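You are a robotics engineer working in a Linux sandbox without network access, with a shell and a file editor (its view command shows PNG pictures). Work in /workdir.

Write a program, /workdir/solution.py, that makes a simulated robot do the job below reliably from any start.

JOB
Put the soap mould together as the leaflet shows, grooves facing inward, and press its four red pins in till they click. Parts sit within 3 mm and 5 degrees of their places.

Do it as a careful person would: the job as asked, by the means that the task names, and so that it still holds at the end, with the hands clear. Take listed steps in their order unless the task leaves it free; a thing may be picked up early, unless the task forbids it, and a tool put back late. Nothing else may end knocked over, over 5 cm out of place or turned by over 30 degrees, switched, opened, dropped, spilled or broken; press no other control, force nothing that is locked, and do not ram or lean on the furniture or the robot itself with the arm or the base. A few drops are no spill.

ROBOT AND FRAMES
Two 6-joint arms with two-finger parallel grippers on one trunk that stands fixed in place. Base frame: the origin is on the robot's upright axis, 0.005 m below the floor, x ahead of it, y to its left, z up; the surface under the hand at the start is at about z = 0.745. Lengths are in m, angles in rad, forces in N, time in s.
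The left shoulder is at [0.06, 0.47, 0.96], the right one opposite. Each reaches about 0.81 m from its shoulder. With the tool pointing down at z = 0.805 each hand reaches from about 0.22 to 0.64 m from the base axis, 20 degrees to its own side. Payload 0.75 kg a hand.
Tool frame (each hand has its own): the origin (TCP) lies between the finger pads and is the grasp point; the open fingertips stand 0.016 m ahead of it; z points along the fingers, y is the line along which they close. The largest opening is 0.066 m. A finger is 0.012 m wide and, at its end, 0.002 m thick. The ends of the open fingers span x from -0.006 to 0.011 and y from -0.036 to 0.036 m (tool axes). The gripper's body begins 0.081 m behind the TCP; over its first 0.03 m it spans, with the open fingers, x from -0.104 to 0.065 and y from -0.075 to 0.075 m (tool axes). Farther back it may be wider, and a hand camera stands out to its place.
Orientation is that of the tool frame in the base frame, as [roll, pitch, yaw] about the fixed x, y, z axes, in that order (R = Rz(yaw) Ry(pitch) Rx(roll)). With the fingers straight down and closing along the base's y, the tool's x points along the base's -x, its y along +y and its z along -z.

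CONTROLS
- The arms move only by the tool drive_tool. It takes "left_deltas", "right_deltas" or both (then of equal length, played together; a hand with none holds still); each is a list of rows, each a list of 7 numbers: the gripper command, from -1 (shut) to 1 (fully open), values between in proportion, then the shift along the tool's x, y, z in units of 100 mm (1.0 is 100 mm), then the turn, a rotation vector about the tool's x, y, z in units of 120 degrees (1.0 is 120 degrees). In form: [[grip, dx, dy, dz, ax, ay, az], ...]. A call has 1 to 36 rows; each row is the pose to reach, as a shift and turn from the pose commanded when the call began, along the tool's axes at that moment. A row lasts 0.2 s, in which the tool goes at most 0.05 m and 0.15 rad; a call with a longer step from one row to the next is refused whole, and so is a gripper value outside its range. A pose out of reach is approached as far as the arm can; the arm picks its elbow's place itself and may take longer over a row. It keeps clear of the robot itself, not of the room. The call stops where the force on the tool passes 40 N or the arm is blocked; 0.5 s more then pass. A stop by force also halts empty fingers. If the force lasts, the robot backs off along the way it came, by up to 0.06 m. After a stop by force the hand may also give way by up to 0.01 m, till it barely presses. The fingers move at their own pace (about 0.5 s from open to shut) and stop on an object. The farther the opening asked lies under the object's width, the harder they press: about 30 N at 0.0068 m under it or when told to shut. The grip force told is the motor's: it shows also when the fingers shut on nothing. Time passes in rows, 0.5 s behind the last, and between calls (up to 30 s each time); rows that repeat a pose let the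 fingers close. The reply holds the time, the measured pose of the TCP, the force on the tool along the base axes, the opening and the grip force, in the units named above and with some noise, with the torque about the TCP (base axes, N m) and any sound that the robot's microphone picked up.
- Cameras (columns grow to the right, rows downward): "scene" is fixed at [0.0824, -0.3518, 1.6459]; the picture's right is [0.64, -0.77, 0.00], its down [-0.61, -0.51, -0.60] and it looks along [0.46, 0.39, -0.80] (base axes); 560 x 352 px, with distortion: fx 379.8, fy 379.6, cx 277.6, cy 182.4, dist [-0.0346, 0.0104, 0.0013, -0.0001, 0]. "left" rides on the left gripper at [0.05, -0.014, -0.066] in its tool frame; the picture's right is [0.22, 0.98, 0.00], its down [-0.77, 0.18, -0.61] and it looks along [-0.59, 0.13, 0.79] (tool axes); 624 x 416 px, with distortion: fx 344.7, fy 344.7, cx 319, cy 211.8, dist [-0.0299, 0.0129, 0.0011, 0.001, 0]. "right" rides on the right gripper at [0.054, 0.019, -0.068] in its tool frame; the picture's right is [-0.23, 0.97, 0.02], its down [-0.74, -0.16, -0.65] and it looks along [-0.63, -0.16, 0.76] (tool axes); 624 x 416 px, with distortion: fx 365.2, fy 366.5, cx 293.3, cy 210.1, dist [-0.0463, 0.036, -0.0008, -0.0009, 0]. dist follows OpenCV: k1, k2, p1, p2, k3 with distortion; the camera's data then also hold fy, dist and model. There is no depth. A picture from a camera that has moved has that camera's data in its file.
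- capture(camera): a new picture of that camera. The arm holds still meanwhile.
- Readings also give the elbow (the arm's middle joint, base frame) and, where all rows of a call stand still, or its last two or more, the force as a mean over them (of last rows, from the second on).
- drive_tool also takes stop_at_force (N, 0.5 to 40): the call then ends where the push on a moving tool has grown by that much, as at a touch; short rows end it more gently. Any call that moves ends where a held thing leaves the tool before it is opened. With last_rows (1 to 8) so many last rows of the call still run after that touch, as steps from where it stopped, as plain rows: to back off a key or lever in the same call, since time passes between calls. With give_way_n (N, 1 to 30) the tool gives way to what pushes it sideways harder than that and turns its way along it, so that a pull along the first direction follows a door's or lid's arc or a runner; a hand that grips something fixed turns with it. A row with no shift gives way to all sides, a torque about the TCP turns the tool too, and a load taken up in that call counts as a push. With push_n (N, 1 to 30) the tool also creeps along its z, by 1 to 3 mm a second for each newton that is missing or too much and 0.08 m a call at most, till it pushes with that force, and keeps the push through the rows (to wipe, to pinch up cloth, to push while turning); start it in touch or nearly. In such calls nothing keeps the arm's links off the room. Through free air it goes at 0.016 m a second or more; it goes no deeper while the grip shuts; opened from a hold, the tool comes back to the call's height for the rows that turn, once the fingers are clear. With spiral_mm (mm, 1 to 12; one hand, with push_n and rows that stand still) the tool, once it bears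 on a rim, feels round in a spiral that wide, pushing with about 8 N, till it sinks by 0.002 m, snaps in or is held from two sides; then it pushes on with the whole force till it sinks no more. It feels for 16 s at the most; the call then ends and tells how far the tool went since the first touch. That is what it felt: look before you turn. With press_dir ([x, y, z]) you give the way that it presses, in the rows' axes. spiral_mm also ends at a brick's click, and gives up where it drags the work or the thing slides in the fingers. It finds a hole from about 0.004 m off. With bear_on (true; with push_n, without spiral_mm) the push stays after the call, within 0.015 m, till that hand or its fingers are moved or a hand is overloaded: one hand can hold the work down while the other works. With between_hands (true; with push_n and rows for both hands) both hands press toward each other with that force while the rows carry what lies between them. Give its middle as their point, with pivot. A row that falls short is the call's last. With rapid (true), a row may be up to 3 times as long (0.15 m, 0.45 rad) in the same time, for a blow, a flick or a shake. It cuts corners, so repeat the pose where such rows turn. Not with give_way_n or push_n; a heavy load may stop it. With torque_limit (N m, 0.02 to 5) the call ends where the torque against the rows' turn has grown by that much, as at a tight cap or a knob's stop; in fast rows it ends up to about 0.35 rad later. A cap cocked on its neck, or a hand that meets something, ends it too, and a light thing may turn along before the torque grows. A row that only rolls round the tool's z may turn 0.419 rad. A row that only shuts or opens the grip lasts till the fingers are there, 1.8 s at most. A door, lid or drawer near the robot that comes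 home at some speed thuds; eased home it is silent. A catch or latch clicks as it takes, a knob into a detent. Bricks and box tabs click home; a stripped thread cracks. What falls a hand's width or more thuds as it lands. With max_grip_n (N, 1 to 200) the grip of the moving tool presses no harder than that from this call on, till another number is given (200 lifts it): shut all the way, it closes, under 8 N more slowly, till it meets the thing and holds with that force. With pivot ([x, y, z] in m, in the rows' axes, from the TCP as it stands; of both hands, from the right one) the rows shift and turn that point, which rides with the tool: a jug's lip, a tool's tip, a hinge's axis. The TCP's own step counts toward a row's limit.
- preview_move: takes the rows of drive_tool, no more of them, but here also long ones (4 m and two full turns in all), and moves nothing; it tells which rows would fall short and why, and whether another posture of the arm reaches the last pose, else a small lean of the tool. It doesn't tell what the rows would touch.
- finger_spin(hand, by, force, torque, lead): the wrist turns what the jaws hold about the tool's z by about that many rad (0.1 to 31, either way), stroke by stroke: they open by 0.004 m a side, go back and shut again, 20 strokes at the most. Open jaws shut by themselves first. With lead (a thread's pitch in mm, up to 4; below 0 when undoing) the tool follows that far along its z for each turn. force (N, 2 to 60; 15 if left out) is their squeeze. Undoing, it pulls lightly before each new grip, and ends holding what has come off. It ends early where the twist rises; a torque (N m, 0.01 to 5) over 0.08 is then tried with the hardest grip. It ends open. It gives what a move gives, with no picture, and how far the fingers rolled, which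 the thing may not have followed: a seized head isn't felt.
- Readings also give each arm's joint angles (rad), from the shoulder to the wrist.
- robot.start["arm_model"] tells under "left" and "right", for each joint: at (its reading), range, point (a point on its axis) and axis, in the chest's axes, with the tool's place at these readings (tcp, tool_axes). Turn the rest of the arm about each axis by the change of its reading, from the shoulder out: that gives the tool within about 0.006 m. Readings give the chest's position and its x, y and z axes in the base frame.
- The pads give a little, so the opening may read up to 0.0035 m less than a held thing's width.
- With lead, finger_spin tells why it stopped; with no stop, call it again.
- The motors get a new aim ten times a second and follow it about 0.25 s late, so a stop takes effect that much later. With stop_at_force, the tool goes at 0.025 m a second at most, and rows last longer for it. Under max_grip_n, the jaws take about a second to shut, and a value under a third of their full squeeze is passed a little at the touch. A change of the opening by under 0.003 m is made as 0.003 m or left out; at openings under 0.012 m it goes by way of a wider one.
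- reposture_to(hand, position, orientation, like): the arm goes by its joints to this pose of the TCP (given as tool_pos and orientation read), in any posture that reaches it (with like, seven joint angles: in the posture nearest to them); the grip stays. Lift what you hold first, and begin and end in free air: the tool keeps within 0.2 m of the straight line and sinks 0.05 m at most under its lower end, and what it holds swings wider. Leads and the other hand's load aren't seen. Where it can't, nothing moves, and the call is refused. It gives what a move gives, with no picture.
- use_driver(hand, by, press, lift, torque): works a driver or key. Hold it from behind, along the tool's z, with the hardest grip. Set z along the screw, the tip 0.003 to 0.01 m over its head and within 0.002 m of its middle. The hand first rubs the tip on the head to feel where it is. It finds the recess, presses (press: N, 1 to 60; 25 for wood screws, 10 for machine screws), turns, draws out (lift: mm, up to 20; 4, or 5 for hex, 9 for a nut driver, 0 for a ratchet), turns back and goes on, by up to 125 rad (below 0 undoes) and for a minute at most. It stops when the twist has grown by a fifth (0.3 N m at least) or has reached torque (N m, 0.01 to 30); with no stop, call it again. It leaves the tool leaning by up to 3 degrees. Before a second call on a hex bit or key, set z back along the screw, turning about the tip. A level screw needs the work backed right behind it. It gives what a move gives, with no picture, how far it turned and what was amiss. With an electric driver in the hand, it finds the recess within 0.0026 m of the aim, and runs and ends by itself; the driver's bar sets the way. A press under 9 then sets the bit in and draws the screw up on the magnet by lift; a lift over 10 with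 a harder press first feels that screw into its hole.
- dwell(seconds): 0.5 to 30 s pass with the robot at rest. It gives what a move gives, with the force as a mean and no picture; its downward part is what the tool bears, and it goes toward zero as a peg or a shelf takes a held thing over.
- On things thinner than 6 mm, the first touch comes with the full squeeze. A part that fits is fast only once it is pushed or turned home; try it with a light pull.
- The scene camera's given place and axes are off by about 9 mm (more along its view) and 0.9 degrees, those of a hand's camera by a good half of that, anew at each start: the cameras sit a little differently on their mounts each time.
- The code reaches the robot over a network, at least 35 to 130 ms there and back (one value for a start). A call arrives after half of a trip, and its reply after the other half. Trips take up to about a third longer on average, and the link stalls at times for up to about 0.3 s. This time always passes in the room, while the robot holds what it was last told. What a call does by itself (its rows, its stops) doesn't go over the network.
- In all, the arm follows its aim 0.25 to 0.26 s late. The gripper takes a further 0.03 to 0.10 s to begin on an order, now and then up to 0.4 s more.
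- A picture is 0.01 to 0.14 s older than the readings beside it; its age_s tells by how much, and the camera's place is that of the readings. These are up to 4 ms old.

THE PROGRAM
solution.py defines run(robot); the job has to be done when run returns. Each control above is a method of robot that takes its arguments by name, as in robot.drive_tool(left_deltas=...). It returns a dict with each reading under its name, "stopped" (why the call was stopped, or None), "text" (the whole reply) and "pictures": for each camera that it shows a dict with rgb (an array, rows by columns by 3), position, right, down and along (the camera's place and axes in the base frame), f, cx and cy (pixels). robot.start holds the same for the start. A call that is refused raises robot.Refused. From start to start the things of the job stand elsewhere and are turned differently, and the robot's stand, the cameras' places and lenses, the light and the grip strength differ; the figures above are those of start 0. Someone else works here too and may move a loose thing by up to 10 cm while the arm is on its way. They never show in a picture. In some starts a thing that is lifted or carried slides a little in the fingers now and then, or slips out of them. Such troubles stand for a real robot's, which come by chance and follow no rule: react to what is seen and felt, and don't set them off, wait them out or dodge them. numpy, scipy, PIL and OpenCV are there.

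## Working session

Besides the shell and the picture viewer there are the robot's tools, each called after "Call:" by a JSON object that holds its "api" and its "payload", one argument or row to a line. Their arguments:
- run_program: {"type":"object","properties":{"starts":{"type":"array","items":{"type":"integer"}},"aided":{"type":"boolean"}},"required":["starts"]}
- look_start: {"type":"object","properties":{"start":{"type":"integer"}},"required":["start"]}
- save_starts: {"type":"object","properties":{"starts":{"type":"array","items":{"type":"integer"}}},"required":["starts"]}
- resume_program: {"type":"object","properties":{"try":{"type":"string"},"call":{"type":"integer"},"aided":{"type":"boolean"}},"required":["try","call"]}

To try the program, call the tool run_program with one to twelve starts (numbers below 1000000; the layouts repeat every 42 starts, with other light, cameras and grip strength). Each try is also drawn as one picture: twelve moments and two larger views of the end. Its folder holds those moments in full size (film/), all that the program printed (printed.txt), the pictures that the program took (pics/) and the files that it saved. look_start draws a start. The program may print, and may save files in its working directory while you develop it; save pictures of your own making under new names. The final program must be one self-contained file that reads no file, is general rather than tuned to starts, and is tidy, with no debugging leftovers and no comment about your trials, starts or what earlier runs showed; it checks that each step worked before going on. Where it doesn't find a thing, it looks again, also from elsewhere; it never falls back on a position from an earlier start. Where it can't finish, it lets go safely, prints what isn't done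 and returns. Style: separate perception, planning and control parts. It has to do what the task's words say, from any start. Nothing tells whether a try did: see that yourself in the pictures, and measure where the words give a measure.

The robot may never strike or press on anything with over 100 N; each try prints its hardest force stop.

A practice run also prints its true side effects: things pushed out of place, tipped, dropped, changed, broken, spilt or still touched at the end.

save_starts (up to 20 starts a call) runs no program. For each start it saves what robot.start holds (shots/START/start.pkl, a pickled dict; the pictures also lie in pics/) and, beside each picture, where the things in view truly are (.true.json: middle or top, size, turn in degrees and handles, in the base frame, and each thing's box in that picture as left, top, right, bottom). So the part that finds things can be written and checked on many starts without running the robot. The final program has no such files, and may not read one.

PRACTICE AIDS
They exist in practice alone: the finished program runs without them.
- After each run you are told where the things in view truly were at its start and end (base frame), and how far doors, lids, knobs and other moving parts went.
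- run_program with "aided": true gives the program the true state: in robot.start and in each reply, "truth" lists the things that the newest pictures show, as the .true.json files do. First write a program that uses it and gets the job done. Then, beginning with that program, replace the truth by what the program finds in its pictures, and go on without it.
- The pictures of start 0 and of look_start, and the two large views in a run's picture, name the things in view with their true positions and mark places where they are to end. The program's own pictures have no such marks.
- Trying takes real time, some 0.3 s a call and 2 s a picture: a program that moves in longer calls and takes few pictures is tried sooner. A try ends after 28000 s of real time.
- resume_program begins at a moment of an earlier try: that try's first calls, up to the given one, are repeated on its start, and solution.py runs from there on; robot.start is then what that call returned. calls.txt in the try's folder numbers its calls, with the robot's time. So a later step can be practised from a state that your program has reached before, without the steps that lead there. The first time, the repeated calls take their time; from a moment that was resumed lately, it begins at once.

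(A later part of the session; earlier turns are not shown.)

```bash
cd /workdir && cat src/e_*.py
```

```text
# ==================================================================================================
# Perception: finding things on the table, and calibrating the arms
# ==================================================================================================

WORKSPACE = np.array([[0.16, -0.72], [0.86, 0.72]])  # the part of the table that the arms can reach


class TopView:
    """A level plane laid out as a grid, with x along its rows."""

    def __init__(self, height, step, area=WORKSPACE):
        self.height, self.step, self.corner = height, step, area[0]
        xs, ys = (np.arange(low, high, step) for low, high in area.T)
        self.points = grid(xs, ys, [height]).reshape(len(xs), len(ys), 3).swapaxes(0, 1)

    def layers(self, views, image_of):
        """Each view's image laid on the plane, and where it shows the plane at all."""
        for view in views:
            pixels = view.project(self.points)[0].astype(np.float32)
            yield cv2.remap(image_of(view), pixels, None, cv2.INTER_LINEAR), view.shows(pixels)

    def blend(self, views, image_of, doubt=1e-3):
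        total, count = 0, doubt
        for layer, shows in self.layers(views, image_of):
            shows = shows.reshape(shows.shape + (1,) * (layer.ndim - 2))
            total, count = total + layer * shows, count + shows
        return (total / count).astype(np.float32)

    def likeness(self, views, material):
        return self.blend(views, lambda view: view.likeness(material), doubt=0.3)

    def on_table(self, bench):
        inside = np.zeros(self.points.shape[:2], np.uint8)
        cv2.fillConvexPoly(inside, np.int32((bench.outline - self.corner) / self.step), 1)
        return cv2.dilate(inside, np.ones((int(0.03 / self.step),) * 2)) > 0

    def vacant(self, bench):
        """Where the plane lies outside the things that are known."""
        known = [part for part in bench.resting if part.kind != "holder"]
        return np.all([part.distance(self.points) > 0.002 for part in known], 0)

    def scan(self, layer, template, yaws, count=1, spacing=0.01):
        """The best (score, pose) pairs for a template, which scores means of the layer over boxes."""
        rows, columns = layer.shape[:2]
        finds = []
        for yaw in yaws:
            spin = turn("z", -yaw)[:2, :2]
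            corners = grid((0, columns), (0, rows)) @ spin.T
            start, size = corners.min(0), np.ptp(corners, axis=0).astype(int)
            turned = cv2.warpAffine(layer, np.c_[spin, -start], tuple(size))

            def mean(size_x, size_y, x=0.0, y=0.0):
                box = tuple(int(side / self.step / 2) * 2 + 1 for side in (size_x, size_y))
                return np.roll(cv2.blur(turned, box), (-round(y / self.step), -round(x / self.step)), (0, 1))

            score = template(mean)
            for _ in range(min(count, 6)):
                _, best, _, (u, v) = cv2.minMaxLoc(score)
                x, y = ((u, v) + start) @ spin * self.step + self.corner
                finds.append((best, shift(x, y, self.height) @ turn("z", yaw)))
                along, across = int(0.1 / self.step), int(spacing / self.step)
                score[max(v - across, 0):v + across + 1, max(u - along, 0):u + along] = -np.inf
        return distinct(finds, count, spacing)


def distinct(finds, count, spacing):
    """The best of some (score, pose) pairs, leaving out those that lie along a better one."""
    kept = []
    for score, pose in sorted(finds, key=lambda find: -find[0]):
        apart = (np.abs(inverse(other) @ pose) for _, other in kept)
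        if len(kept) < count and not any(d[0, 3] < 0.1 and d[1, 3] < spacing and d[1, 0] < 0.25 for d in apart):
            kept.append((score, pose))
    return kept


def find_base(views, table):
    """The base's rough pose: a white rectangle in a wooden border."""
    (board_x, board_y, height), (liner_x, liner_y, _) = np.array([BOARD, LINER]) * MM

    def template(mean):
        inside, scores = mean(0.85 * liner_x, 0.85 * liner_y), []
        for sign in (-1, 1):
            for border in (mean(0.025, liner_y, x=sign * (board_x + liner_x) / 4),
                           mean(liner_x, 0.025, y=sign * (board_y + liner_y) / 4)):
                step = border - inside
                scores.append(np.minimum(step[..., 1] + step[..., 2], 3 * step[..., 1]))
                scores.append(0.5 - step[..., 0])
        return np.min(scores, 0) + 0.5 * np.mean(scores[::2], 0) - 2 * length(inside[..., 1:])

    top = TopView(table + height, 0.004, WORKSPACE * [1, 0.6])
    layer = top.blend(views, lambda view: tone(view.rgb))
    score, pose = top.scan(layer, template, np.arange(-180, 0, 3) * DEG)[0]
    note("base", score, pose[:3, 3] / MM)  #DBG
    return Part("base", shift(z=-height) @ pose, 1.0) if score > 0.5 else None


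def sight_base(view, base, reach):
    """Places a camera by the base alone; gives the weights of its twist, or None if it fails."""
    steps = span(reach, 0.008)
    spins = grid(steps, steps, span(0.6 * reach, 0.025))
    twists = np.array([np.r_[0, 0, depth, spin] for depth in span(0.1 * reach, 0.016) for spin in spins])
    twists = (twists.reshape(-1, 3) @ view.pose[:3, :3].T).reshape(-1, 6)
    radius = int(1.3 * reach * view.focal[0])
    view.pose = nudge(view.pose, -best_twist([view], [base], [base], twists, view.pose[:3, 3], radius, 4))
    result = fit([view], [base], fixed=[base], passes=WIDE, slack=(0.01, 0.04))
    view.quality = result.quality()  #DBG
    if result.quality() < 0.45:
        return None
    covariance = np.linalg.inv(0.1 * result.information + np.eye(6)) + spread(0.25 * MM, 0.001)
    return np.linalg.cholesky(np.linalg.inv(covariance)).T


def adjust_arms(arms, base, sightings):
    """Fits the arms' errors and the base's pose and scale to the sightings; gives their misfits."""
    views, weights = zip(*sightings)
    seen = inverse(base.pose) @ np.array([view.pose for view in views])
    seen[:, :3, 3] /= base.scale
    joints, home, trust = np.array([view.joints for view in views]), base.pose, np.ones((len(views), 1))
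    spreads = np.r_[np.tile(ERROR_SPREAD, len(arms)), 0.1, 0.1, 0.1, 0.3, 0.04]

    def misfits(values):
        *errors, x, y, z, yaw, growth = values * spreads
        base.pose, base.scale = nudge(home, (x, y, z, 0, 0, yaw)), 1 + growth
        reckoned = np.empty_like(seen)
        for arm, own in zip(arms, np.reshape(errors, (len(arms), -1))):
            arm.set_errors(own)
            taken = [view.arm is arm for view in views]
            reckoned[taken] = arm.camera(joints[taken])
        measured = base.pose @ frame(seen[:, :3, :3], seen[:, :3, 3] * base.scale)
        return np.einsum("nij,nj->ni", weights, offset(reckoned, measured))

    values = np.concatenate([arm.errors for arm in arms] + [[0, 0, 0, 0, base.scale - 1]]) / spreads
    for tolerance in (100, 30, 10, 5, 4, 4):
        values = least_squares(lambda v: np.r_[(trust * misfits(v)).ravel(), v], values, max_nfev=4).x
        misfit = length(misfits(values))
        trust = (1 + (misfit[:, None] / tolerance) ** 2) ** -0.5
    return misfit


def calibrate(arms, base, views):
    """Calibrates the arms on pictures of the bare base; gives the views that bear it out."""
    agreeing = []
    for reach in (0.15, 0.05, 0.01):
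        for view in views:
            view.reckon()
        sightings = [(view, sight_base(view, base, reach)) for view in views]
        sightings = [(view, weights) for view, weights in sightings if weights is not None]
        if sightings:
            misfit = adjust_arms(arms, base, sightings)
            agreeing = [view for (view, _), miss in zip(sightings, misfit) if miss < 6]
            note("cal", len(views), len(sightings), len(agreeing), np.median(misfit), base.scale)  #DBG
    for view in views:
        view.reckon()
    return agreeing


def find_tint(views, base):
    """How much redder than usual the mat round the base looks in one camera's views."""
    points, tones = apply(base.pose, grid(span(0.2, 0.01), span(0.17, 0.01), [0])), []
    for view in views:
        pixels = view.project(points[base.distance(points) > 0.02])[0]
        colours = np.mean([view.colours((pixels + step)[None])[0] for step in grid(*[span(2, 2)] * 2)], 0)
        tones += list(tone(colours[view.shows(pixels)]))
    redness = [red for _, red, yellow in tones if abs(yellow) < 0.28]
    return np.quantile(redness, 0.3) + 0.26 if redness else 0


def find_outline(views, bench):
    """The outline of the mat that covers the table, as far as it has been seen."""
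    top = TopView(bench.table, 0.005, WORKSPACE + [[-0.1, 0], [0.1, 0]])
    mat = cv2.morphologyEx(np.uint8(top.likeness(views, "mat") > 0.5), cv2.MORPH_OPEN, np.ones((5, 5)))
    patches = cv2.connectedComponents(cv2.dilate(mat, np.ones((7, 7))))[1] * mat
    large = np.bincount(patches.ravel())[patches] > 1500
    points = np.r_[top.points[(mat > 0) & large][:, :2], bench.outline, [bench.base.middle[:2]]]
    return cv2.convexHull(points.astype(np.float32))[:, 0]


def find_fence(outline):
    """The table's right end, along which the room's wall runs, as an outward normal and a distance."""
    normals = turn("z", np.arange(-115, -64) * DEG)[:, :3, 0]
    resting_arm = grid((-0.05, 0.3), [-0.57])
    distances = (np.r_[outline, resting_arm] @ normals[:, :2].T).max(0)
    nearest = np.argmin(distances - normals @ [0.5, -0.3, 0])
    return normals[nearest], distances[nearest]


def find_leaflet(views, bench):
    """The leaflet, by its foot: a long line behind the base with white beyond it and none before."""
    def template(mean):
        return np.minimum(*[mean(0.18, 0.02, x, 0.012) - mean(0.18, 0.02, x, -0.012) for x in (-0.1, 0.1)])

    top = TopView(bench.table, 0.005, WORKSPACE + [[0.3, 0], [0.1, 0]])
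    layer = top.likeness(views, "white") * (bench.base.distance(top.points) > 0.005)
    score, pose = top.scan(layer, template, np.arange(-130, -49, 2.5) * DEG)[0]
    note("leaflet", score)  #DBG
    foot = pose if score > 0.15 else bench.base.pose @ shift(y=0.14)
    return Part("leaflet", foot @ turn("x", -LEAFLET_LEAN) @ shift(y=LEAFLET[1] / 2 * MM), 1.0)


def closest_views(views, part, count):
    """The views that show most of a part."""
    points = apply(part.pose, part.balls()[:, :3])
    worth = [(view.shows(pixels) * (depth > 0.03) / length(points - view.pose[:3, 3])).mean()
             for view in views for pixels, depth in [view.project(points)]]
    return [views[k] for k in np.argsort(worth)[::-1][:count] if worth[k] > 0]


def try_pose(views, parts, scene, covariance, twists=None):
    """Fits a guess at the pose of some parts, leaving the views as they are; gives its quality."""
    poses, pose = [view.pose for view in views], parts[0].pose
    if twists is not None:
        move_together(parts, nudge(pose, best_twist(views, parts, scene, twists, pose[:3, 3], 24)))
    quality = fit(views, scene, [(parts, covariance)]).quality()
    for view, pose in zip(views, poses):
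        view.pose = pose
    return quality


def sliding_twists(pose, along, across, yaw, lean=0.0):
    """All combinations of some steps along a pose, across it, round it and about a divider's top edge."""
    steps = grid(along, across, [0], span(lean, 0.05), [0], yaw)
    steps[:, 1] += steps[:, 3] * DIVIDER_HEIGHT * MM
    return apply(turn("z", yaw_of(pose)), steps.reshape(-1, 3)).reshape(-1, 6)


def slot_lean(part):
    """How far a part may lean because it stands loosely in the holder."""
    return 0.15 * ("divider" in part.kind and part.pose[2, 2] > 0.9)


def lacking(bench, kind):
    return len(SEATS.get(kind, [None])) - sum(part.kind == kind for part in bench.parts)


def adopt(bench, guesses, least):
    """Takes on the best of some (quality, part) guesses, as far as they are lacking and have room."""
    note("guesses", guesses[0][1].kind if guesses else "", np.sort([q for q, _ in guesses])[::-1][:12] * 100)  #DBG
    for quality, part in sorted(guesses, key=lambda guess: -guess[0]):
        solids = [other for other in bench.resting if other.kind not in ("holder", "leaflet")]
        overlap, part.quality = -min(0.6 * part.size.min(), 0.003 if part.askew else 0.005), quality
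        if quality > least and lacking(bench, part.kind) and min(map(part.gap_to, solids)) > overlap:
            bench.parts.append(part)


def bar_template(size_x, size_y):
    def template(mean):
        flanks = [mean(size_x, 0.004, y=sign * (size_y / 2 + 0.004)) for sign in (-1, 1)]
        ends = [mean(0.016, size_y, x=sign * (size_x / 2 + 0.012)) for sign in (-1, 1)]
        return mean(size_x, 0.8 * size_y) - 0.4 * sum(flanks) - 0.1 * sum(ends)

    return template


def guess_bars(views, bench, kind, floor=0.0, rolls=(0,)):
    """Guesses at walls, dividers or the block, resting on a floor and rolled about their length."""
    scale, shape = bench.base.scale, SHAPES[kind]
    centring = shift(z=-shape.high[2] * scale / 2)
    size_x, size_y, size_z = np.abs(apply(turn("x", rolls[0]), shape.high - shape.low)) * scale
    flips, rolls = grid((0, np.pi) if "wall" in kind else [0], rolls).T
    attitudes = shift(z=-size_z / 2) @ turn("z", flips) @ turn("x", rolls) @ centring
    top, guesses = TopView(bench.table + floor + size_z, 0.002), []
    layer = top.likeness(views, shape.material) * top.vacant(bench)
    layer *= bench.base.distance(top.points - [0, 0, size_z - 0.004]) > 0.003
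    layer[~top.on_table(bench)] = 0.5  # so that the table's border doesn't pass for a bar
    yaws = np.arange(0, 180, 1.5) * DEG
    for score, pose in top.scan(layer, bar_template(size_x, size_y), yaws, lacking(bench, kind) + 6):
        rough = Part(kind, pose @ attitudes[0], scale)
        near = closest_views(views, rough, 5)
        twists = sliding_twists(pose, span(0.016, 0.002), span(0.003, 0.001), span(0.021, 0.007), slot_lean(rough))
        for slide in (0, -0.03, 0.03) if score > 0.15 and near else ():
            parts = [Part(kind, each, scale) for each in pose @ shift(slide) @ attitudes]
            qualities = [try_pose(near, [part], bench.parts, part_spread(part), twists) for part in parts]
            guesses += zip(qualities, parts)
            if max(qualities) > 0.6:
                break
    return guesses


def guess_attitudes(views, bench, kind, middle):
    """(quality, bar) pairs for a bar that lies about a level pose, sloping a little and rolled anyhow."""
    scale = bench.base.scale
    centring = shift(z=-SHAPES[kind].high[2] * scale / 2)
    near = closest_views(views, Part(kind, middle @ centring, scale), 5)
    steps = grid(span(0.016, 0.008), span(0.012, 0.003), span(0.012, 0.004), [0], span(0.2, 0.05), span(0.05, 0.025))
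    twists = (steps.reshape(-1, 3) @ middle[:3, :3].T).reshape(-1, 6)

    def attempt(pose, twists):
        part = Part(kind, pose @ centring, scale, askew=True)
        try_pose(near, [part], bench.parts, part_spread(part), twists)
        slides = np.outer(span(0.018, 0.0015), np.r_[part.pose[:3, 0], 0, 0, 0])
        return try_pose(near, [part], bench.parts, part_spread(part), slides) - 0.05, part

    rough = [attempt(middle @ turn("x", roll), twists) for roll in np.arange(0, 180, 20) * DEG if near]
    halves = inverse(centring) @ turn("z", [0, 0, np.pi, np.pi]) @ turn("x", [0, np.pi, 0, np.pi])
    best = sorted(rough, key=lambda guess: guess[0])[-2:]
    return [attempt(pose, None) for _, part in best for pose in part.pose @ halves]


def guess_fallen(views, bench, kind):
    """Guesses at a wall or divider that lies on other things or leans on them."""
    shape, spots, guesses = SHAPES[kind], [], []
    alike = [part for part in bench.resting if part.shape.material == shape.material]
    images = {view: view.likeness(shape.material) ** 2 * (1 - 0.6 * view.cover(alike)) for view in views}
    for height in np.arange(0.003, 0.07, 0.008):
        top = TopView(bench.table + height, 0.003)
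        layer = top.blend(views, images.get, 0.3) * top.vacant(bench) * top.on_table(bench)
        for width in (0.01, 0.036):
            spots += top.scan(layer, bar_template(2 * shape.high[0], width), np.arange(0, 180, 3) * DEG, 4)
    for _, middle in distinct(spots, 8, 0.02):
        guesses += guess_attitudes(views, bench, kind, middle)
    return guesses


def part_spread(part):
    """How unsure the pose of a part is that has just been found, or was left alone for a while."""
    if part.kind == "pin":
        lying = abs(part.pose[2, 2] - PIN_SLOPE) < 0.02
        return flat_spread(0.004, 0.15, 0.3 * MM if lying else 1 * MM, 0.004 if lying else 0.05)
    if part.askew:
        return spread(0.003, 0.08)
    lean = np.r_[0, 0, 0, part.pose[:3, 0]] * slot_lean(part) / 3
    return flat_spread(0.003, 0.02, 0.3 * MM, 0.01 if "divider" in part.kind else 0.002) + np.outer(lean, lean)


def find_heads(views, bench, heights, count):
    """The reddest small spots at some heights over the table."""
    tops, heads = [TopView(bench.table + height, 0.004) for height in heights], []
    layers = [top.likeness(views, "red") for top in tops]
    redness = np.array([(cv2.GaussianBlur(layer, (0, 0), 1.3) - cv2.GaussianBlur(layer, (0, 0), 5))
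                        * top.vacant(bench) * top.on_table(bench) for top, layer in zip(tops, layers)])
    points = np.array([top.points for top in tops])
    while len(heads) < count and redness.max() > 0.2:
        heads.append(points.reshape(-1, 3)[redness.argmax()])
        apart = points - heads[-1]
        redness[length(apart[..., :2]) < 0.016 + 0.3 * np.abs(apart[..., 2])] = 0
    return heads


def guess_shafts(views, bench, head, slopes):
    """(quality, pin) pairs for a head, with the shaft in the directions that fit best."""
    scale = bench.base.scale
    to_point = shift(z=(HEAD_LENGTH / 2 - PIN_LENGTH) * MM * scale)
    pins = [Part("pin", shift(*head) @ turn("z", yaw) @ turn("y", np.pi / 2 - slope) @ to_point, scale)
            for yaw, slope in grid(np.arange(0, 360, 8) * DEG, slopes)]
    near = closest_views(views, pins[0], 4)
    pins.sort(key=lambda pin: -edge_mark(near, pin))
    doubt = spread(0.003, 0.1) if len(slopes) > 1 else part_spread(pins[0])
    return [(try_pose(near, [pin], bench.parts, doubt) - 0.05 * (len(slopes) > 1), pin) for pin in pins[:3]]


def guess_pins(views, bench):
    """Guesses at pins that lie flat on the table, or lean on something, or lie on it."""
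    count, guesses = lacking(bench, "pin"), []
    for head in find_heads(views, bench, [HEAD_RADIUS * MM * bench.base.scale], 2 * count):
        guesses += guess_shafts(views, bench, head, [PIN_SLOPE])
    for head in find_heads(views, bench, np.arange(10, 80, 10) * MM, 2 * count):
        steepest = np.arcsin(min((head[2] - bench.table) / (PIN_LENGTH - HEAD_LENGTH / 2) / MM, 1))
        if steepest > 0.25:
            guesses += guess_shafts(views, bench, head, np.linspace(0, steepest, int(steepest / 0.3) + 2))
    return guesses


def edge_mark(views, part, scene=()):
    """A quick rating of how well a part's outline lies near edges in the pictures."""
    traces = trace_all(views, [part], scene, 4)
    return sum(trace.match(2.5)[1].sum() for trace in traces) / (sum(t.weight.sum() for t in traces) + 30)


def place_holder(views, bench):
    """The holder, which stands crosswise under the middles of the upright dividers, if there are any."""
    dividers = [part for part in bench.loose if "divider" in part.kind and part.pose[2, 2] > 0.9]
    if not dividers:
        return []
    x, y, _ = np.mean([part.middle for part in dividers], 0)
    pose = shift(x, y, bench.table) @ turn("z", yaw_of(dividers[0].pose) + np.pi / 2)
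    holders = [Part("holder", pose @ shift(slide), bench.base.scale)
               for slide in span(0.014 * (6 - len(dividers)), 0.014)]
    return [max(holders, key=lambda holder: edge_mark(closest_views(views, holder, 4), holder, dividers))]


def colour_misfit(masks, part):
    """How badly a bar agrees with where views show its colour: it should do so up to its ends, not beyond."""
    x, _, z = part.size
    inside = apply(part.pose, grid(span(0.45 * x, 0.09 * x), [0], (0.2 * z, 0.5 * z, 0.8 * z)))
    beyond = apply(part.pose, grid((-x / 2 - 0.02, x / 2 + 0.02), [0], [z / 2]))
    alike = shown = 1e-3
    for view in closest_views(list(masks), part, 6):
        pixels = view.project(np.r_[inside, beyond])[0]
        mask = cv2.remap(masks[view], np.float32([pixels]), None, cv2.INTER_NEAREST)[0]
        alike, shown = alike + mask * view.shows(pixels), shown + view.shows(pixels)
    return 0.5 * (1 - alike[:-2].sum() / shown[:-2].sum()) + 0.2 * (alike / (shown + 0.1))[-2:].max() ** 3


def find_bars(views, bench, kinds, floor):
    """Finds the bars of some kinds: those that stand on a floor and, if any are in doubt, those that fell."""
    known, guesses = list(bench.parts), []
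    masks = {kind: {view: cv2.dilate(np.uint8(view.likeness(SHAPES[kind].material) > 0.15), np.ones((3, 3)))
                    for view in views} for kind in kinds}
    searches = (lambda kind: guess_bars(views, bench, kind, floor),
                lambda kind: guess_bars(views, bench, kind, rolls=(np.pi / 2, -np.pi / 2)),
                lambda kind: guess_fallen(views, bench, kind) if lacking(bench, kind) else [])
    for search in searches:
        if any(lacking(bench, kind) for kind in kinds):
            guesses += [(quality + 0.08 - colour_misfit(masks[kind], part), part)
                        for kind in kinds for quality, part in search(kind) if quality > 0.3]
            bench.parts = list(known)
            adopt(bench, guesses, 0.52)
    adopt(bench, guesses, 0.33)


def find_stock(views, bench):
    """Finds all the loose things anew."""
    bench.parts = [part for part in bench.parts if part not in bench.loose]
    review_mould(views, bench)
    find_bars(views, bench, ("long wall", "short wall"), 0)
    find_bars(views, bench, ("long divider", "short divider"), HOLDER_FLOOR * MM)
    bench.parts += place_holder(views, bench)
    adopt(bench, guess_bars(views, bench, "block", rolls=(0, np.pi / 2, -np.pi / 2)), 0.35)
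    adopt(bench, guess_pins(views, bench), 0.3)
```

```bash
cd /workdir && cat src/d_*.py src/f_*.py
```

```text
# ==================================================================================================
# Perception: fitting the models' edges to pictures
# ==================================================================================================

# Log colour to brightness, red against green, and yellow against blue.
OPPONENT = np.array([[1 / 3, 1 / 3, 1 / 3], [1.2, -1.2, 0], [0.5, 0.5, -1]], np.float32)
# Passes of a fit: how many pixels to search across each edge, and the shrinking match widths.
FINE = ((5, (2, 1.5, 1)), (3, (1, 0.8, 0.8)))
WIDE = ((12, (6, 5, 4, 3, 2)),) + FINE
CAMERA_SLACK = (0.6 * MM, 0.002)  # how far a calibrated camera may be from where it is reckoned

# How materials look: where each of the three tones, taken against the mat, fades in and out.
LOOKS = {"mat": ((-1.0, -0.6, 0.4, 0.7), (-9, -8, -0.16, -0.08), (-0.25, -0.15, 0.15, 0.3)),
         "wall": ((-0.4, 0.5, 8, 9), (-0.1, 0.0, 0.65, 0.85), (0.12, 0.25, 8, 9)),
         "white": ((-0.2, 0.7, 8, 9), (-0.2, -0.1, 0.12, 0.22), (-0.2, -0.1, 0.12, 0.22)),
         "blue": ((-0.8, 0.5, 8, 9), (-9, -8, -0.15, -0.05), (-9, -8, -0.17, -0.08)),
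         "block": ((-9, -8, 0.6, 0.9), (0.0, 0.1, 0.65, 0.85), (-0.1, 0.05, 0.6, 0.8)),
         "red": ((-1.6, -1.0, 8, 9), (0.55, 0.85, 8, 9), (-9, -8, 1.5, 2.0))}


def tone(rgb):
    return np.log(np.asarray(rgb, np.float32) + 12) @ OPPONENT.T


TONES = tone(list(COLOURS.values()))


def is_white(tones):
    return length(tones[..., 1:] - TONES[MATERIAL["white"], 1:]) < 0.01


def spread(position, angle):
    """Covariance of a twist that is equally unsure in all directions."""
    return np.diag([position ** 2] * 3 + [angle ** 2] * 3)


def flat_spread(position, yaw, height=0.05 * MM, tilt=1e-4):
    """Covariance of the twist of a thing that stands on a level surface."""
    return np.diag(np.square([position, position, height, tilt, tilt, yaw]))


def camera_pose(picture):
    axes = np.array([picture["right"], picture["down"], picture["along"]]).T
    return frame(Rotation.from_matrix(axes).as_matrix(), picture["position"])


class View:
    """A picture with its camera's pose and a mask of where the robot hides the table."""

    def __init__(self, picture, arms, arm=None):
        self.rgb = np.ascontiguousarray(picture["rgb"], np.uint8)
        self.focal = np.array([picture["f"], picture.get("fy", picture["f"])])
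        self.centre = np.array([picture["cx"], picture["cy"]])
        self.distortion = np.array(picture.get("dist", np.zeros(5)))
        self.arm, self.reckoned = arm, camera_pose(picture)
        self.postures = {each: (each.joints, each.opening) for each in arms}
        self.reckon()

    @property
    def joints(self):
        return self.postures[self.arm][0]

    def reckon(self):
        """Works out the camera's pose and the mask from the arms' present calibration."""
        self.pose = self.reckoned = self.arm.camera(self.joints) if self.arm else self.reckoned
        self.hidden = np.zeros(self.rgb.shape[:2], np.uint8)
        for arm, posture in self.postures.items():
            self.hide(arm, *posture)
        self.hidden = cv2.dilate(self.hidden, np.ones((7, 7), np.uint8))
        self.hidden[:2] = self.hidden[-2:] = self.hidden[:, :2] = self.hidden[:, -2:] = 1

    def hide(self, arm, joints, opening):
        tool, heights = arm.tool(joints), np.linspace(FINGER[0, 0], FINGER[-1, 0], 16)
        for finger in finger_points(opening, heights):
            pixels, depth = self.project(apply(tool, finger).reshape(4, -1, 3))
            for k in range(len(heights) - 1):
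                corners = pixels[:, k:k + 2][depth[:, k:k + 2] > 0.004]
                if len(corners) > 2:
                    hull = cv2.convexHull(np.round(corners).astype(np.int32))
                    cv2.fillConvexPoly(self.hidden, hull, 1)
                    cv2.polylines(self.hidden, [hull], True, 1, 7 if arm is self.arm else 1)
        if arm is not self.arm:
            centres, radii = arm.balls(joints, opening)
            body = apply(inverse(tool), centres)[:, 2] < -0.065
            for pixel, depth, radius in zip(*self.project(centres[body]), radii[body]):
                if depth > radius:
                    size = 1.1 * radius * self.focal[0] / depth
                    cv2.circle(self.hidden, (int(pixel[0]), int(pixel[1])), int(size), 1, -1)

    def pixels(self, local):
        """Where points given in the camera's frame fall in the picture."""
        depth = np.maximum(local[..., 2], 1e-3)
        x, y = local[..., 0] / depth, local[..., 1] / depth
        k1, k2, p1, p2, k3 = self.distortion
        r = np.minimum(x * x + y * y, 1.8)
        gain, near = 1 + r * (k1 + r * (k2 + r * k3)), r < 1.8
        bent = np.stack([x * gain + near * (2 * p1 * x * y + p2 * (r + 2 * x * x)),
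                         y * gain + near * (p1 * (r + 2 * y * y) + 2 * p2 * x * y)], -1)
        return bent * self.focal + self.centre

    def project(self, points):
        local = (points - self.pose[:3, 3]) @ self.pose[:3, :3]
        return self.pixels(local), local[..., 2]

    def shows(self, pixels):
        rows, columns = self.hidden.shape
        u = np.clip(pixels[..., 0] + 0.5, 0, columns - 1).astype(int)
        v = np.clip(pixels[..., 1] + 0.5, 0, rows - 1).astype(int)
        return self.hidden[v, u] == 0

    def cover(self, parts):
        """A mask of where some parts lie in the picture."""
        mask = np.zeros(self.hidden.shape, np.float32)
        for pixels, depth in (self.project(part.corners) for part in parts):
            if depth.min() > 0.02:
                cv2.fillConvexPoly(mask, cv2.convexHull(np.int32(pixels)), 1)
        return mask

    def colours(self, pixels):
        return cv2.remap(self.rgb, pixels.astype(np.float32), None, cv2.INTER_LINEAR,
                         borderMode=cv2.BORDER_REPLICATE).astype(np.float32)

    def likeness(self, material):
        """How much each pixel looks like a material, from 0 to 1."""
        tones = tone(cv2.GaussianBlur(self.rgb, (0, 0), 2 if material == "mat" else 0.6))
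        tint = self.arm.tint if self.arm else 0
        tones[..., 1] -= tint / 2  # as likely the camera's as the mat's own
        pallor = max(tint / 2 - 0.02, 0)
        green = tones[::4, ::4][(tones[::4, ::4, 1] < pallor - 0.1) & (self.hidden[::4, ::4] == 0)]
        tones -= (np.median(green, 0) if len(green) > 200 else TONES[MATERIAL["mat"]]) * [1, 0, 0.6]
        tones[..., 1] -= pallor * (material == "mat")
        tones[self.rgb[..., 0] > 244, 1:] += 0.13 * (material == "wall")  # overexposed wood looks pale
        fades = [np.interp(tones[..., k], bounds, (0, 1, 1, 0)) for k, bounds in enumerate(LOOKS[material])]
        return np.prod(fades, 0, np.float32)


def cast_rays(eye, rays, parts):
    """How far each ray goes till it meets a part, and the tone expected there."""
    reach, tones = np.full(len(rays), np.inf), np.tile(TONES[MATERIAL["mat"]], (len(rays), 1))
    for part in parts:
        shape, axes = part.shape, part.pose[:3, :3]
        origin, local = (eye - part.pose[:3, 3]) @ axes / part.scale, rays @ axes / part.scale + 1e-12
        near = np.nonzero(box_entry(origin, local, shape.low, shape.high)[0] < reach)[0]
        if not len(near):
            continue
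        entry, by_axis = box_entry(origin, local[near, None], shape.boxes[:, 0], shape.boxes[:, 1])
        first = np.nonzero(entry.min(1) < reach[near])[0]
        box, hit = entry[first].argmin(1), near[first]
        reach[hit], axis = entry[first, box], by_axis[first, box].argmax(1)
        level = origin[axis] + local[hit, axis] * reach[hit]
        recessed = (level > shape.low[axis] + 1e-4) & (level < shape.high[axis] - 1e-4)
        tones[hit] = TONES[shape.materials[box]]
        tones[hit, 0] -= (np.abs(axes[2, axis]) < 0.5) * (0.5 + 0.35 * recessed)
    return reach, tones


class Trace:
    """A part's visible edge samples in one view, with the picture's edges found across them."""

    def __init__(self, view, part, scene, radius):
        self.view, self.part, self.radius = view, part, radius
        eye = view.pose[:3, 3]
        blockers = [p for p in scene if p is not part] + ([] if part.kind == "pin" else [part])
        rows = part.shape.outline(apply(inverse(part.pose), eye) / part.scale)
        points = apply(part.pose, rows[:, :3] * part.scale)
        pixels, depth = view.project(points)
        tangents, rays = rows[:, 3:6] @ part.pose[:3, :3].T, unit(points - eye)
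        across = np.cross(tangents, rays)
        keep = np.nonzero(view.shows(pixels) & (depth > 0.02) & (length(across) > 0.25))[0]
        if len(keep):
            keep = keep[cast_rays(eye, rays[keep], blockers)[0] > length(points[keep] - eye) - 0.6 * MM]
        self.count = len(keep)
        if not self.count:
            return
        rows, points, rays, across = rows[keep], points[keep], rays[keep], across[keep]
        aside = unit(across) * 1.5 / view.focal[0]
        left, right = np.split(cast_rays(eye, np.r_[rays + aside, rays - aside], blockers)[1], 2)
        paint = rows[:, 7].astype(int)
        left[paint != UNPAINTED] = TONES[paint[paint != UNPAINTED]]
        self.local, self.origin = rows[:, :3], pixels[keep]
        self.weight = rows[:, 6] * length(across) * (length(left - right) > 0.05)
        self.weight[is_white(left) & is_white(right)] *= 0.5
        along = unit(view.project(points + 1e-4 * tangents[keep])[0] - self.origin)
        coarseness = np.maximum(part.shape.softness * view.focal[0] / depth[keep, None], 1)
        self.normal = along[:, ::-1] * [1, -1] / coarseness
        self.find_edges(along * coarseness, left[:, None], right[:, None])

    def find_edges(self, along, left, right):
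        """Rates colour steps across each sample by how well they agree with the expected step."""
        steps = span(self.radius + 2, 0.5)
        line = self.origin[:, None] + along[:, None, ::-1] * [1, -1] * steps[:, None]
        profile = sum(self.view.colours(line + k * along[:, None]) for k in (-0.8, 0, 0.8)) / 3
        after, before = (profile[:, 4:] + profile[:, 3:-1]) / 2, (profile[:, :-4] + profile[:, 1:-3]) / 2
        change = (2 * (after - before) / (after + before + 24)) @ OPPONENT.T
        size = length(change) + 1e-6
        expected, least = left - right, 0.0
        if self.part.kind == "pin":  # it is glossy, and may show against anything
            expected, least = (left - tone(before)) * [0.25, 1, 1], 0.25
        agreement = np.clip(((change * unit(expected)).sum(2) / size - 0.1) / 0.6, least, 1)
        response = agreement * size ** 2 / (size ** 2 + 0.01) * self.view.shows(line[:, 2:-2])
        self.response = response[:, 1:-1]
        slope = length(after - before)
        a, b, c = slope[:, :-2], slope[:, 1:-1], slope[:, 2:]
        peak = (b > a) & (b >= c)
        place = np.where(peak, steps[3:-3] + 0.25 * (a - c) / np.minimum(a - 2 * b + c, -1e-6), 999)
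        best = np.argsort(-self.response * peak, axis=1)[:, :4]
        self.strength = np.take_along_axis(self.response * peak, best, 1)
        self.place = np.take_along_axis(place, best, 1)

    def match(self, width):
        """Pairs each sample with an edge; gives the misses in pixels and how much each counts."""
        view = self.view
        self.points = apply(self.part.pose, self.local * self.part.scale)
        pixels, depth = view.project(self.points)
        misses = ((pixels - self.origin) * self.normal).sum(1)[:, None] - self.place
        belief = self.strength * np.exp(-0.5 * np.minimum((misses / width) ** 2, 60))
        best = np.arange(self.count), belief.argmax(1)
        slant = (self.points - view.pose[:3, 3]) @ view.pose[:3, :2] / depth[:, None]
        pull = np.c_[self.normal, -(self.normal * slant).sum(1)] * (view.focal[0] / depth)[:, None]
        self.pull = pull @ view.pose[:3, :3].T
        return misses[best], self.weight * belief[best] ** 2 / (belief.sum(1) + 0.05)

    def slopes(self, pivot):
        """How the last misses change when the part moves by a twist about the pivot."""
        return np.c_[self.pull, np.cross(self.points - pivot, self.pull)]


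def trace_all(views, parts, scene, radius):
    traces = (Trace(view, part, scene, radius) for view in views for part in parts)
    return [trace for trace in traces if trace.count]


@dataclass
class Fit:
    """How well the pictures bear out a fit."""
    traces: list
    information: np.ndarray  # from the pictures alone, on the twists of the groups, then the views

    def evidence(self, *parts, width=1.0):
        """The weight of the edge samples that were found, and of all that should show."""
        traces = [t for t in self.traces if not parts or t.part in parts]
        return sum(t.match(width)[1].sum() for t in traces), sum(t.weight.sum() for t in traces)

    def quality(self, *parts):
        found, expected = self.evidence(*parts)
        return found / (expected + 15)


def fit(views, scene, groups=(), fixed=(), passes=FINE, slack=CAMERA_SLACK):
    """Adjusts the views' poses and those of some groups of parts until the edges agree.

    A group is a list of parts that move as one, with the covariance of its first part's twist.
    The fixed parts only serve to place the cameras; the scene's parts may hide others.
    """
    slot = {part: k for k, (parts, _) in enumerate(groups) for part in parts}
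    movers = [parts[0] for parts, _ in groups] + list(views)
    homes = [parts[0].pose for parts, _ in groups] + [view.reckoned for view in views]
    priors = np.linalg.inv([covariance for _, covariance in groups] + [spread(*slack)] * len(views))
    blocks = np.arange(6 * len(movers)).reshape(-1, 6)
    for radius, widths in passes:
        traces = trace_all(views, [*slot, *fixed], scene, radius)
        for width in widths:
            normal, push = np.zeros((blocks.size, blocks.size)), np.zeros(blocks.size)
            for trace in traces:
                miss, weight = trace.match(width)
                slopes, block = -trace.slopes(trace.view.pose[:3, 3]), blocks[movers.index(trace.view)]
                if trace.part in slot:
                    k = slot[trace.part]
                    slopes, block = np.c_[slopes, trace.slopes(movers[k].pose[:3, 3])], np.r_[block, blocks[k]]
                weighted = slopes.T * weight / width ** 2
                normal[np.ix_(block, block)] += weighted @ slopes
                push[block] -= weighted @ miss
            information = normal.copy()
            strays = offset(np.array([mover.pose for mover in movers]), np.array(homes))
            for block, prior, stray in zip(blocks, priors, strays):
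                normal[np.ix_(block, block)] += prior
                push[block] -= prior @ stray
            twists = np.linalg.solve(normal, push).reshape(-1, 6)
            for (parts, _), twist in zip(groups, twists):
                move_together(parts, nudge(parts[0].pose, twist))
            for view, twist in zip(views, twists[len(groups):]):
                view.pose = nudge(view.pose, twist)
    return Fit(traces, information)


def move_together(parts, pose):
    """Gives the first part this pose, and carries the others along."""
    motion = pose @ inverse(parts[0].pose)
    for part in parts[1:]:
        part.pose = motion @ part.pose
    parts[0].pose = pose


def best_twist(views, parts, scene, twists, pivot, radius, blur=2):
    """Of many small twists of some parts about a pivot, the one that lays most edges on edges."""
    traces = trace_all(views, parts, scene, radius)
    if not traces:
        return np.zeros(6)
    for trace in traces:
        trace.match(1.0)
    slopes = np.concatenate([trace.slopes(pivot) for trace in traces])
    response = np.concatenate([trace.response * trace.weight[:, None] for trace in traces])
    stride = 1 + len(slopes) * len(twists) // 4_000_000
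    slopes, response = slopes[::stride], response[::stride].astype(np.float32)
    response = cv2.GaussianBlur(cv2.dilate(response, np.ones((1, 2 * blur + 1))), (4 * blur + 1, 1), blur)
    response[:, [0, -1]] = 0
    column = np.clip(2 * (twists @ slopes.T + radius) + 0.5, 0, response.shape[1] - 1).astype(np.int16)
    modesty = 1 - 0.08 * length(twists / (np.abs(twists).max(0) + 1e-3))
    return twists[(response[np.arange(len(slopes)), column].sum(1) * modesty).argmax()]
# ==================================================================================================
# Perception: keeping track of the loose parts, the mould and the hands' loads
# ==================================================================================================

POOR, FAIR, GOOD = 0.3, 0.36, 0.45  # qualities of a fit


def hold_basis(tool, part):
    """Turns twists about the fingertips, along the tool's axes, into twists of a held part."""
    axes, lever = tool[:3, :3], part.pose[:3, 3] - apply(tool, [0, 0, 0.01])
    return np.block([[axes, np.cross(axes.T, lever).T], [np.zeros((3, 3)), axes]])


def hold_spread(tool, part, looseness=1.0):
    """How unsure a held part's pose is: mostly along the pads, and a little by the arm's readings."""
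    basis = hold_basis(tool, part) * looseness * [0.003, 0.0005, 0.003, 0.02, 0.06, 0.012]
    return basis @ basis.T + spread(0.3 * MM, 0.0015)


def pad_twists(tool, part, along, deep, pitch):
    """Twists of a part between the pads: all combinations of some steps along x and z and round y."""
    return grid(along, [0], deep, [0], pitch, [0]) @ hold_basis(tool, part).T


def slide_along(views, bench, part, covariance):
    """Moves a bar to where it fits best along its length, which its long edges alone don't tell."""
    pose, finds = part.pose, []
    twists = np.outer(span(0.009, 0.001), np.r_[pose[:3, 0], 0, 0, 0])
    for slide in span(0.045, 0.015):
        part.pose = pose @ shift(slide)
        quality = try_pose(views, [part], bench.parts, covariance, twists)
        finds.append((quality - abs(slide) - 0.04 * bool(slide), part.pose))
    part.pose = max(finds, key=lambda find: find[0])[1]
    note("  slide", np.array([q for q, _ in finds]) * 100, length(part.pose[:3, 3] - pose[:3, 3]) / MM)  #DBG


def find_load(views, bench, arm, carried=False):
    """Searches for how the load lies between the fingers, first where it was, then ever more widely."""
    part, tool = arm.load, arm.tool()

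    def attempt(x, z, pitch):
        part.pose = tool @ shift(x, 0, z + 0.01) @ turn("y", pitch) @ shift(z=-0.01) @ arm.hold
        twists = pad_twists(tool, part, span(0.007, 0.001), span(0.007, 0.001), span(0.09, 0.01))
        return try_pose(views, [part], bench.parts, hold_spread(tool, part), twists), part.pose

    quality, pose = try_pose(views, [part], bench.parts, hold_spread(tool, part)), part.pose
    first = quality  #DBG
    slips = grid(span(0.024 * carried, 0.012), span(0.012 * carried, 0.012), span(0.48, 0.16))
    for slip in slips[np.argsort(length(slips * [1, 1, 0.06]))]:
        if quality > GOOD and slip[:2 if part.kind == "pin" else 3].any():  # a pin's head fits at any slant
            continue
        found = attempt(*slip)
        if found[0] > (max(quality, POOR) + 0.06 if slip.any() else quality + 0.04):
            quality, pose = found
    note(" load", first, quality, offset(inverse(tool) @ pose @ inverse(arm.hold), np.eye(4)) * 1e3, arm.opening / MM)  #DBG
    if quality > POOR:
        part.pose = pose
        if carried and part.kind != "pin":
            slide_along(views, bench, part, hold_spread(tool, part))
        arm.hold = inverse(tool) @ part.pose
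    part.pose = tool @ arm.hold
    return quality > POOR


def follow(views, bench, parts, reach=0.008):
    """Looks for some resting parts near where they were; leaves them there if the fit is poor."""
    before = parts[0].pose
    lean = slot_lean(parts[0]) * (len(parts) == 1)
    twists = sliding_twists(before, span(reach, reach / 6), span(reach, reach / 8), span(6 * reach, reach), lean)
    quality = try_pose(views, parts, bench.parts, part_spread(parts[0]), twists)
    note("  follow", parts[0].kind, len(parts), quality, offset(parts[0].pose, before) * 1e3)  #DBG
    if quality < POOR:
        move_together(parts, before)
    return quality > POOR


def belied(views, bench, parts):
    """Whether some parts should show well in the views, but don't."""
    found, expected = Fit(trace_all(views, parts, bench.parts, 4), None).evidence(width=2.0)
    return expected > 40 and found < POOR * expected


def track_part(views, bench, part):
    """Fits a loose part and its neighbours anew; tells whether it is still about where it was."""
    others, before = [other for other in bench.loose if other is not part], part.middle
    for holder in others:
        if holder.kind == "holder" and part.gap_to(holder) < -0.002:
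            follow(views, bench, [part] + [other for other in others if other.gap_to(holder) < -0.002])
    for other in others:
        if part.gap_to(other) < 0.04:
            follow(views, bench, [other], 0.003)
    found = follow(views, bench, [part])
    if found and part.kind != "pin":
        slide_along(views, bench, part, part_spread(part))
    keep("part", views, part, bench.parts)  #DBG
    return found and length(part.middle - before) < 0.02


def find_seated(views, bench, part, least=FAIR):
    """Tells whether a part is at its seat, and finds how it lies there: maybe some way up, or askew."""
    if part.kind == "pin":
        ways = shift(z=np.arange(0, 0.05, 0.008))
    else:
        first, second = grid(*[[0] + [height * MM for height, _ in GATES[part.kind]]] * 2).T
        ways = shift(z=(first + second) / 2) @ turn("y", (first - second) / part.size[0])
    twists = grid(span(0.003, 0.001), span(0.003, 0.001), span(0.004, 0.001), [0], [0], [0])
    views, before, finds = closest_views(views, part, 4) or views, part.pose, []
    covariance = flat_spread(1 * MM, 0.01, 2 * MM, 0.015)
    for part.pose in (before, *bench.seat_pose(part.kind, part.seat) @ ways):
        finds.append((try_pose(views, [part], bench.parts, covariance, twists) - 0.04 * bool(finds), part.pose))
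    quality, part.pose = max(finds, key=lambda find: find[0])
    note("  seated", part.kind, part.seat, np.array([q for q, _ in finds]) * 100)  #DBG
    if quality < least * (0.58 if part.kind == "long divider" else 1):  # white on white
        part.pose = before
        return False
    fit(views, bench.parts, [([part], covariance)], [other for other in bench.mould if other is not part])
    return True


def review_mould(views, bench):
    """Checks the parts in the mould, and looks for any more in the seats whose turn it is."""
    for part in bench.mould[:0:-1]:
        if find_seated(views, bench, part):
            bench.judge(part)
        elif not part.checked or bench.is_free(part) and belied(views, bench, [part]):
            bench.parts.remove(part)
    for kind, index in bench.open_seats:
        part = Part(kind, bench.seat_pose(kind, index), bench.base.scale, index)
        vacant = all((other.kind, other.seat) != (kind, index) for other in bench.parts)
        if vacant and (kind, index) in bench.due_seats and find_seated(views, bench, part, GOOD):
            doubles = [other for other in bench.parts if other.kind == kind and part.gap_to(other) < 0]
            if all(other in bench.loose for other in doubles):
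                bench.parts = [other for other in bench.parts if other not in doubles] + [part]
                bench.judge(part)


def find_mould(views, bench):
    """Finds the mould anew, wherever it may have been moved; tells whether that worked."""
    mould, rough, finds = bench.mould, find_base(views, bench.table), []
    for pose in [bench.base.pose] + ([rough.pose] if rough else []):
        move_together(mould, pose)
        twists = sliding_twists(pose, span(0.016, 0.002), span(0.016, 0.002), span(0.07, 0.01))
        finds.append((try_pose(views, mould, bench.parts, flat_spread(0.004, 0.02), twists), bench.base.pose))
    quality, pose = max(finds, key=lambda find: find[0])
    move_together(mould, pose)
    note("mould", quality, pose[:3, 3] / MM, yaw_of(pose) / DEG)  #DBG
    return quality > POOR


def catch_up(views, bench, wall):
    """Follows an unpinned wall if it fits clearly better a little way off; gives how unsure its pose is."""
    before, slide = wall.pose, np.r_[wall.pose[:3, 0], 0, 0, 0] * MM
    play = flat_spread(0.3 * MM, 0.003) + np.outer(slide, slide)
    twists = sliding_twists(before, span(0.004, 0.001), span(0.003, 0.0005), span(0.024, 0.004))
    staying, wall.pose = try_pose(views, [wall], bench.parts, play), before
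    if try_pose(views, [wall], bench.parts, play, twists) < staying + 0.07:
        wall.pose = before
    if belied(views, bench, [wall]):
        follow(views, bench, [wall])
    return play


def track_mould(views, bench, arm=None):
    """Fits the mould as a whole, then part by part together with an arm's load."""
    mould, pinned = bench.mould, sum(part.kind == "pin" and part.checked for part in bench.mould) > 1
    before = bench.base.pose  #DBG
    for part in mould[1:]:
        if pinned and part.checked:
            part.pose = bench.seat_pose(part.kind, part.seat)
    if belied(views, bench, mould) and not follow(views, bench, mould):
        raise Setback("the mould is not where it was")
    fit(views, bench.parts, [(mould, flat_spread(0.4 * MM, 0.002))])
    groups = [([arm.load], hold_spread(arm.tool(), arm.load, 0.3))] if arm else []
    for part in mould[1:]:
        if not part.checked:
            groups.append(([part], spread(0.001, 0.01)))
        elif pinned or part.kind == "pin":
            groups.append(([part], flat_spread(0.15 * MM, 0.0015)))
        else:
            groups.append(([part], catch_up(views, bench, part)))
    fit(views, bench.parts, groups, [bench.base])
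    note("  mould", offset(bench.base.pose, before)[[0, 1, 5]] * 1e3, *[bench.misses(p)[:2, :2] / MM for p in mould if "wall" in p.kind])  #DBG
    if arm:
        arm.hold = inverse(arm.tool()) @ arm.load.pose
```

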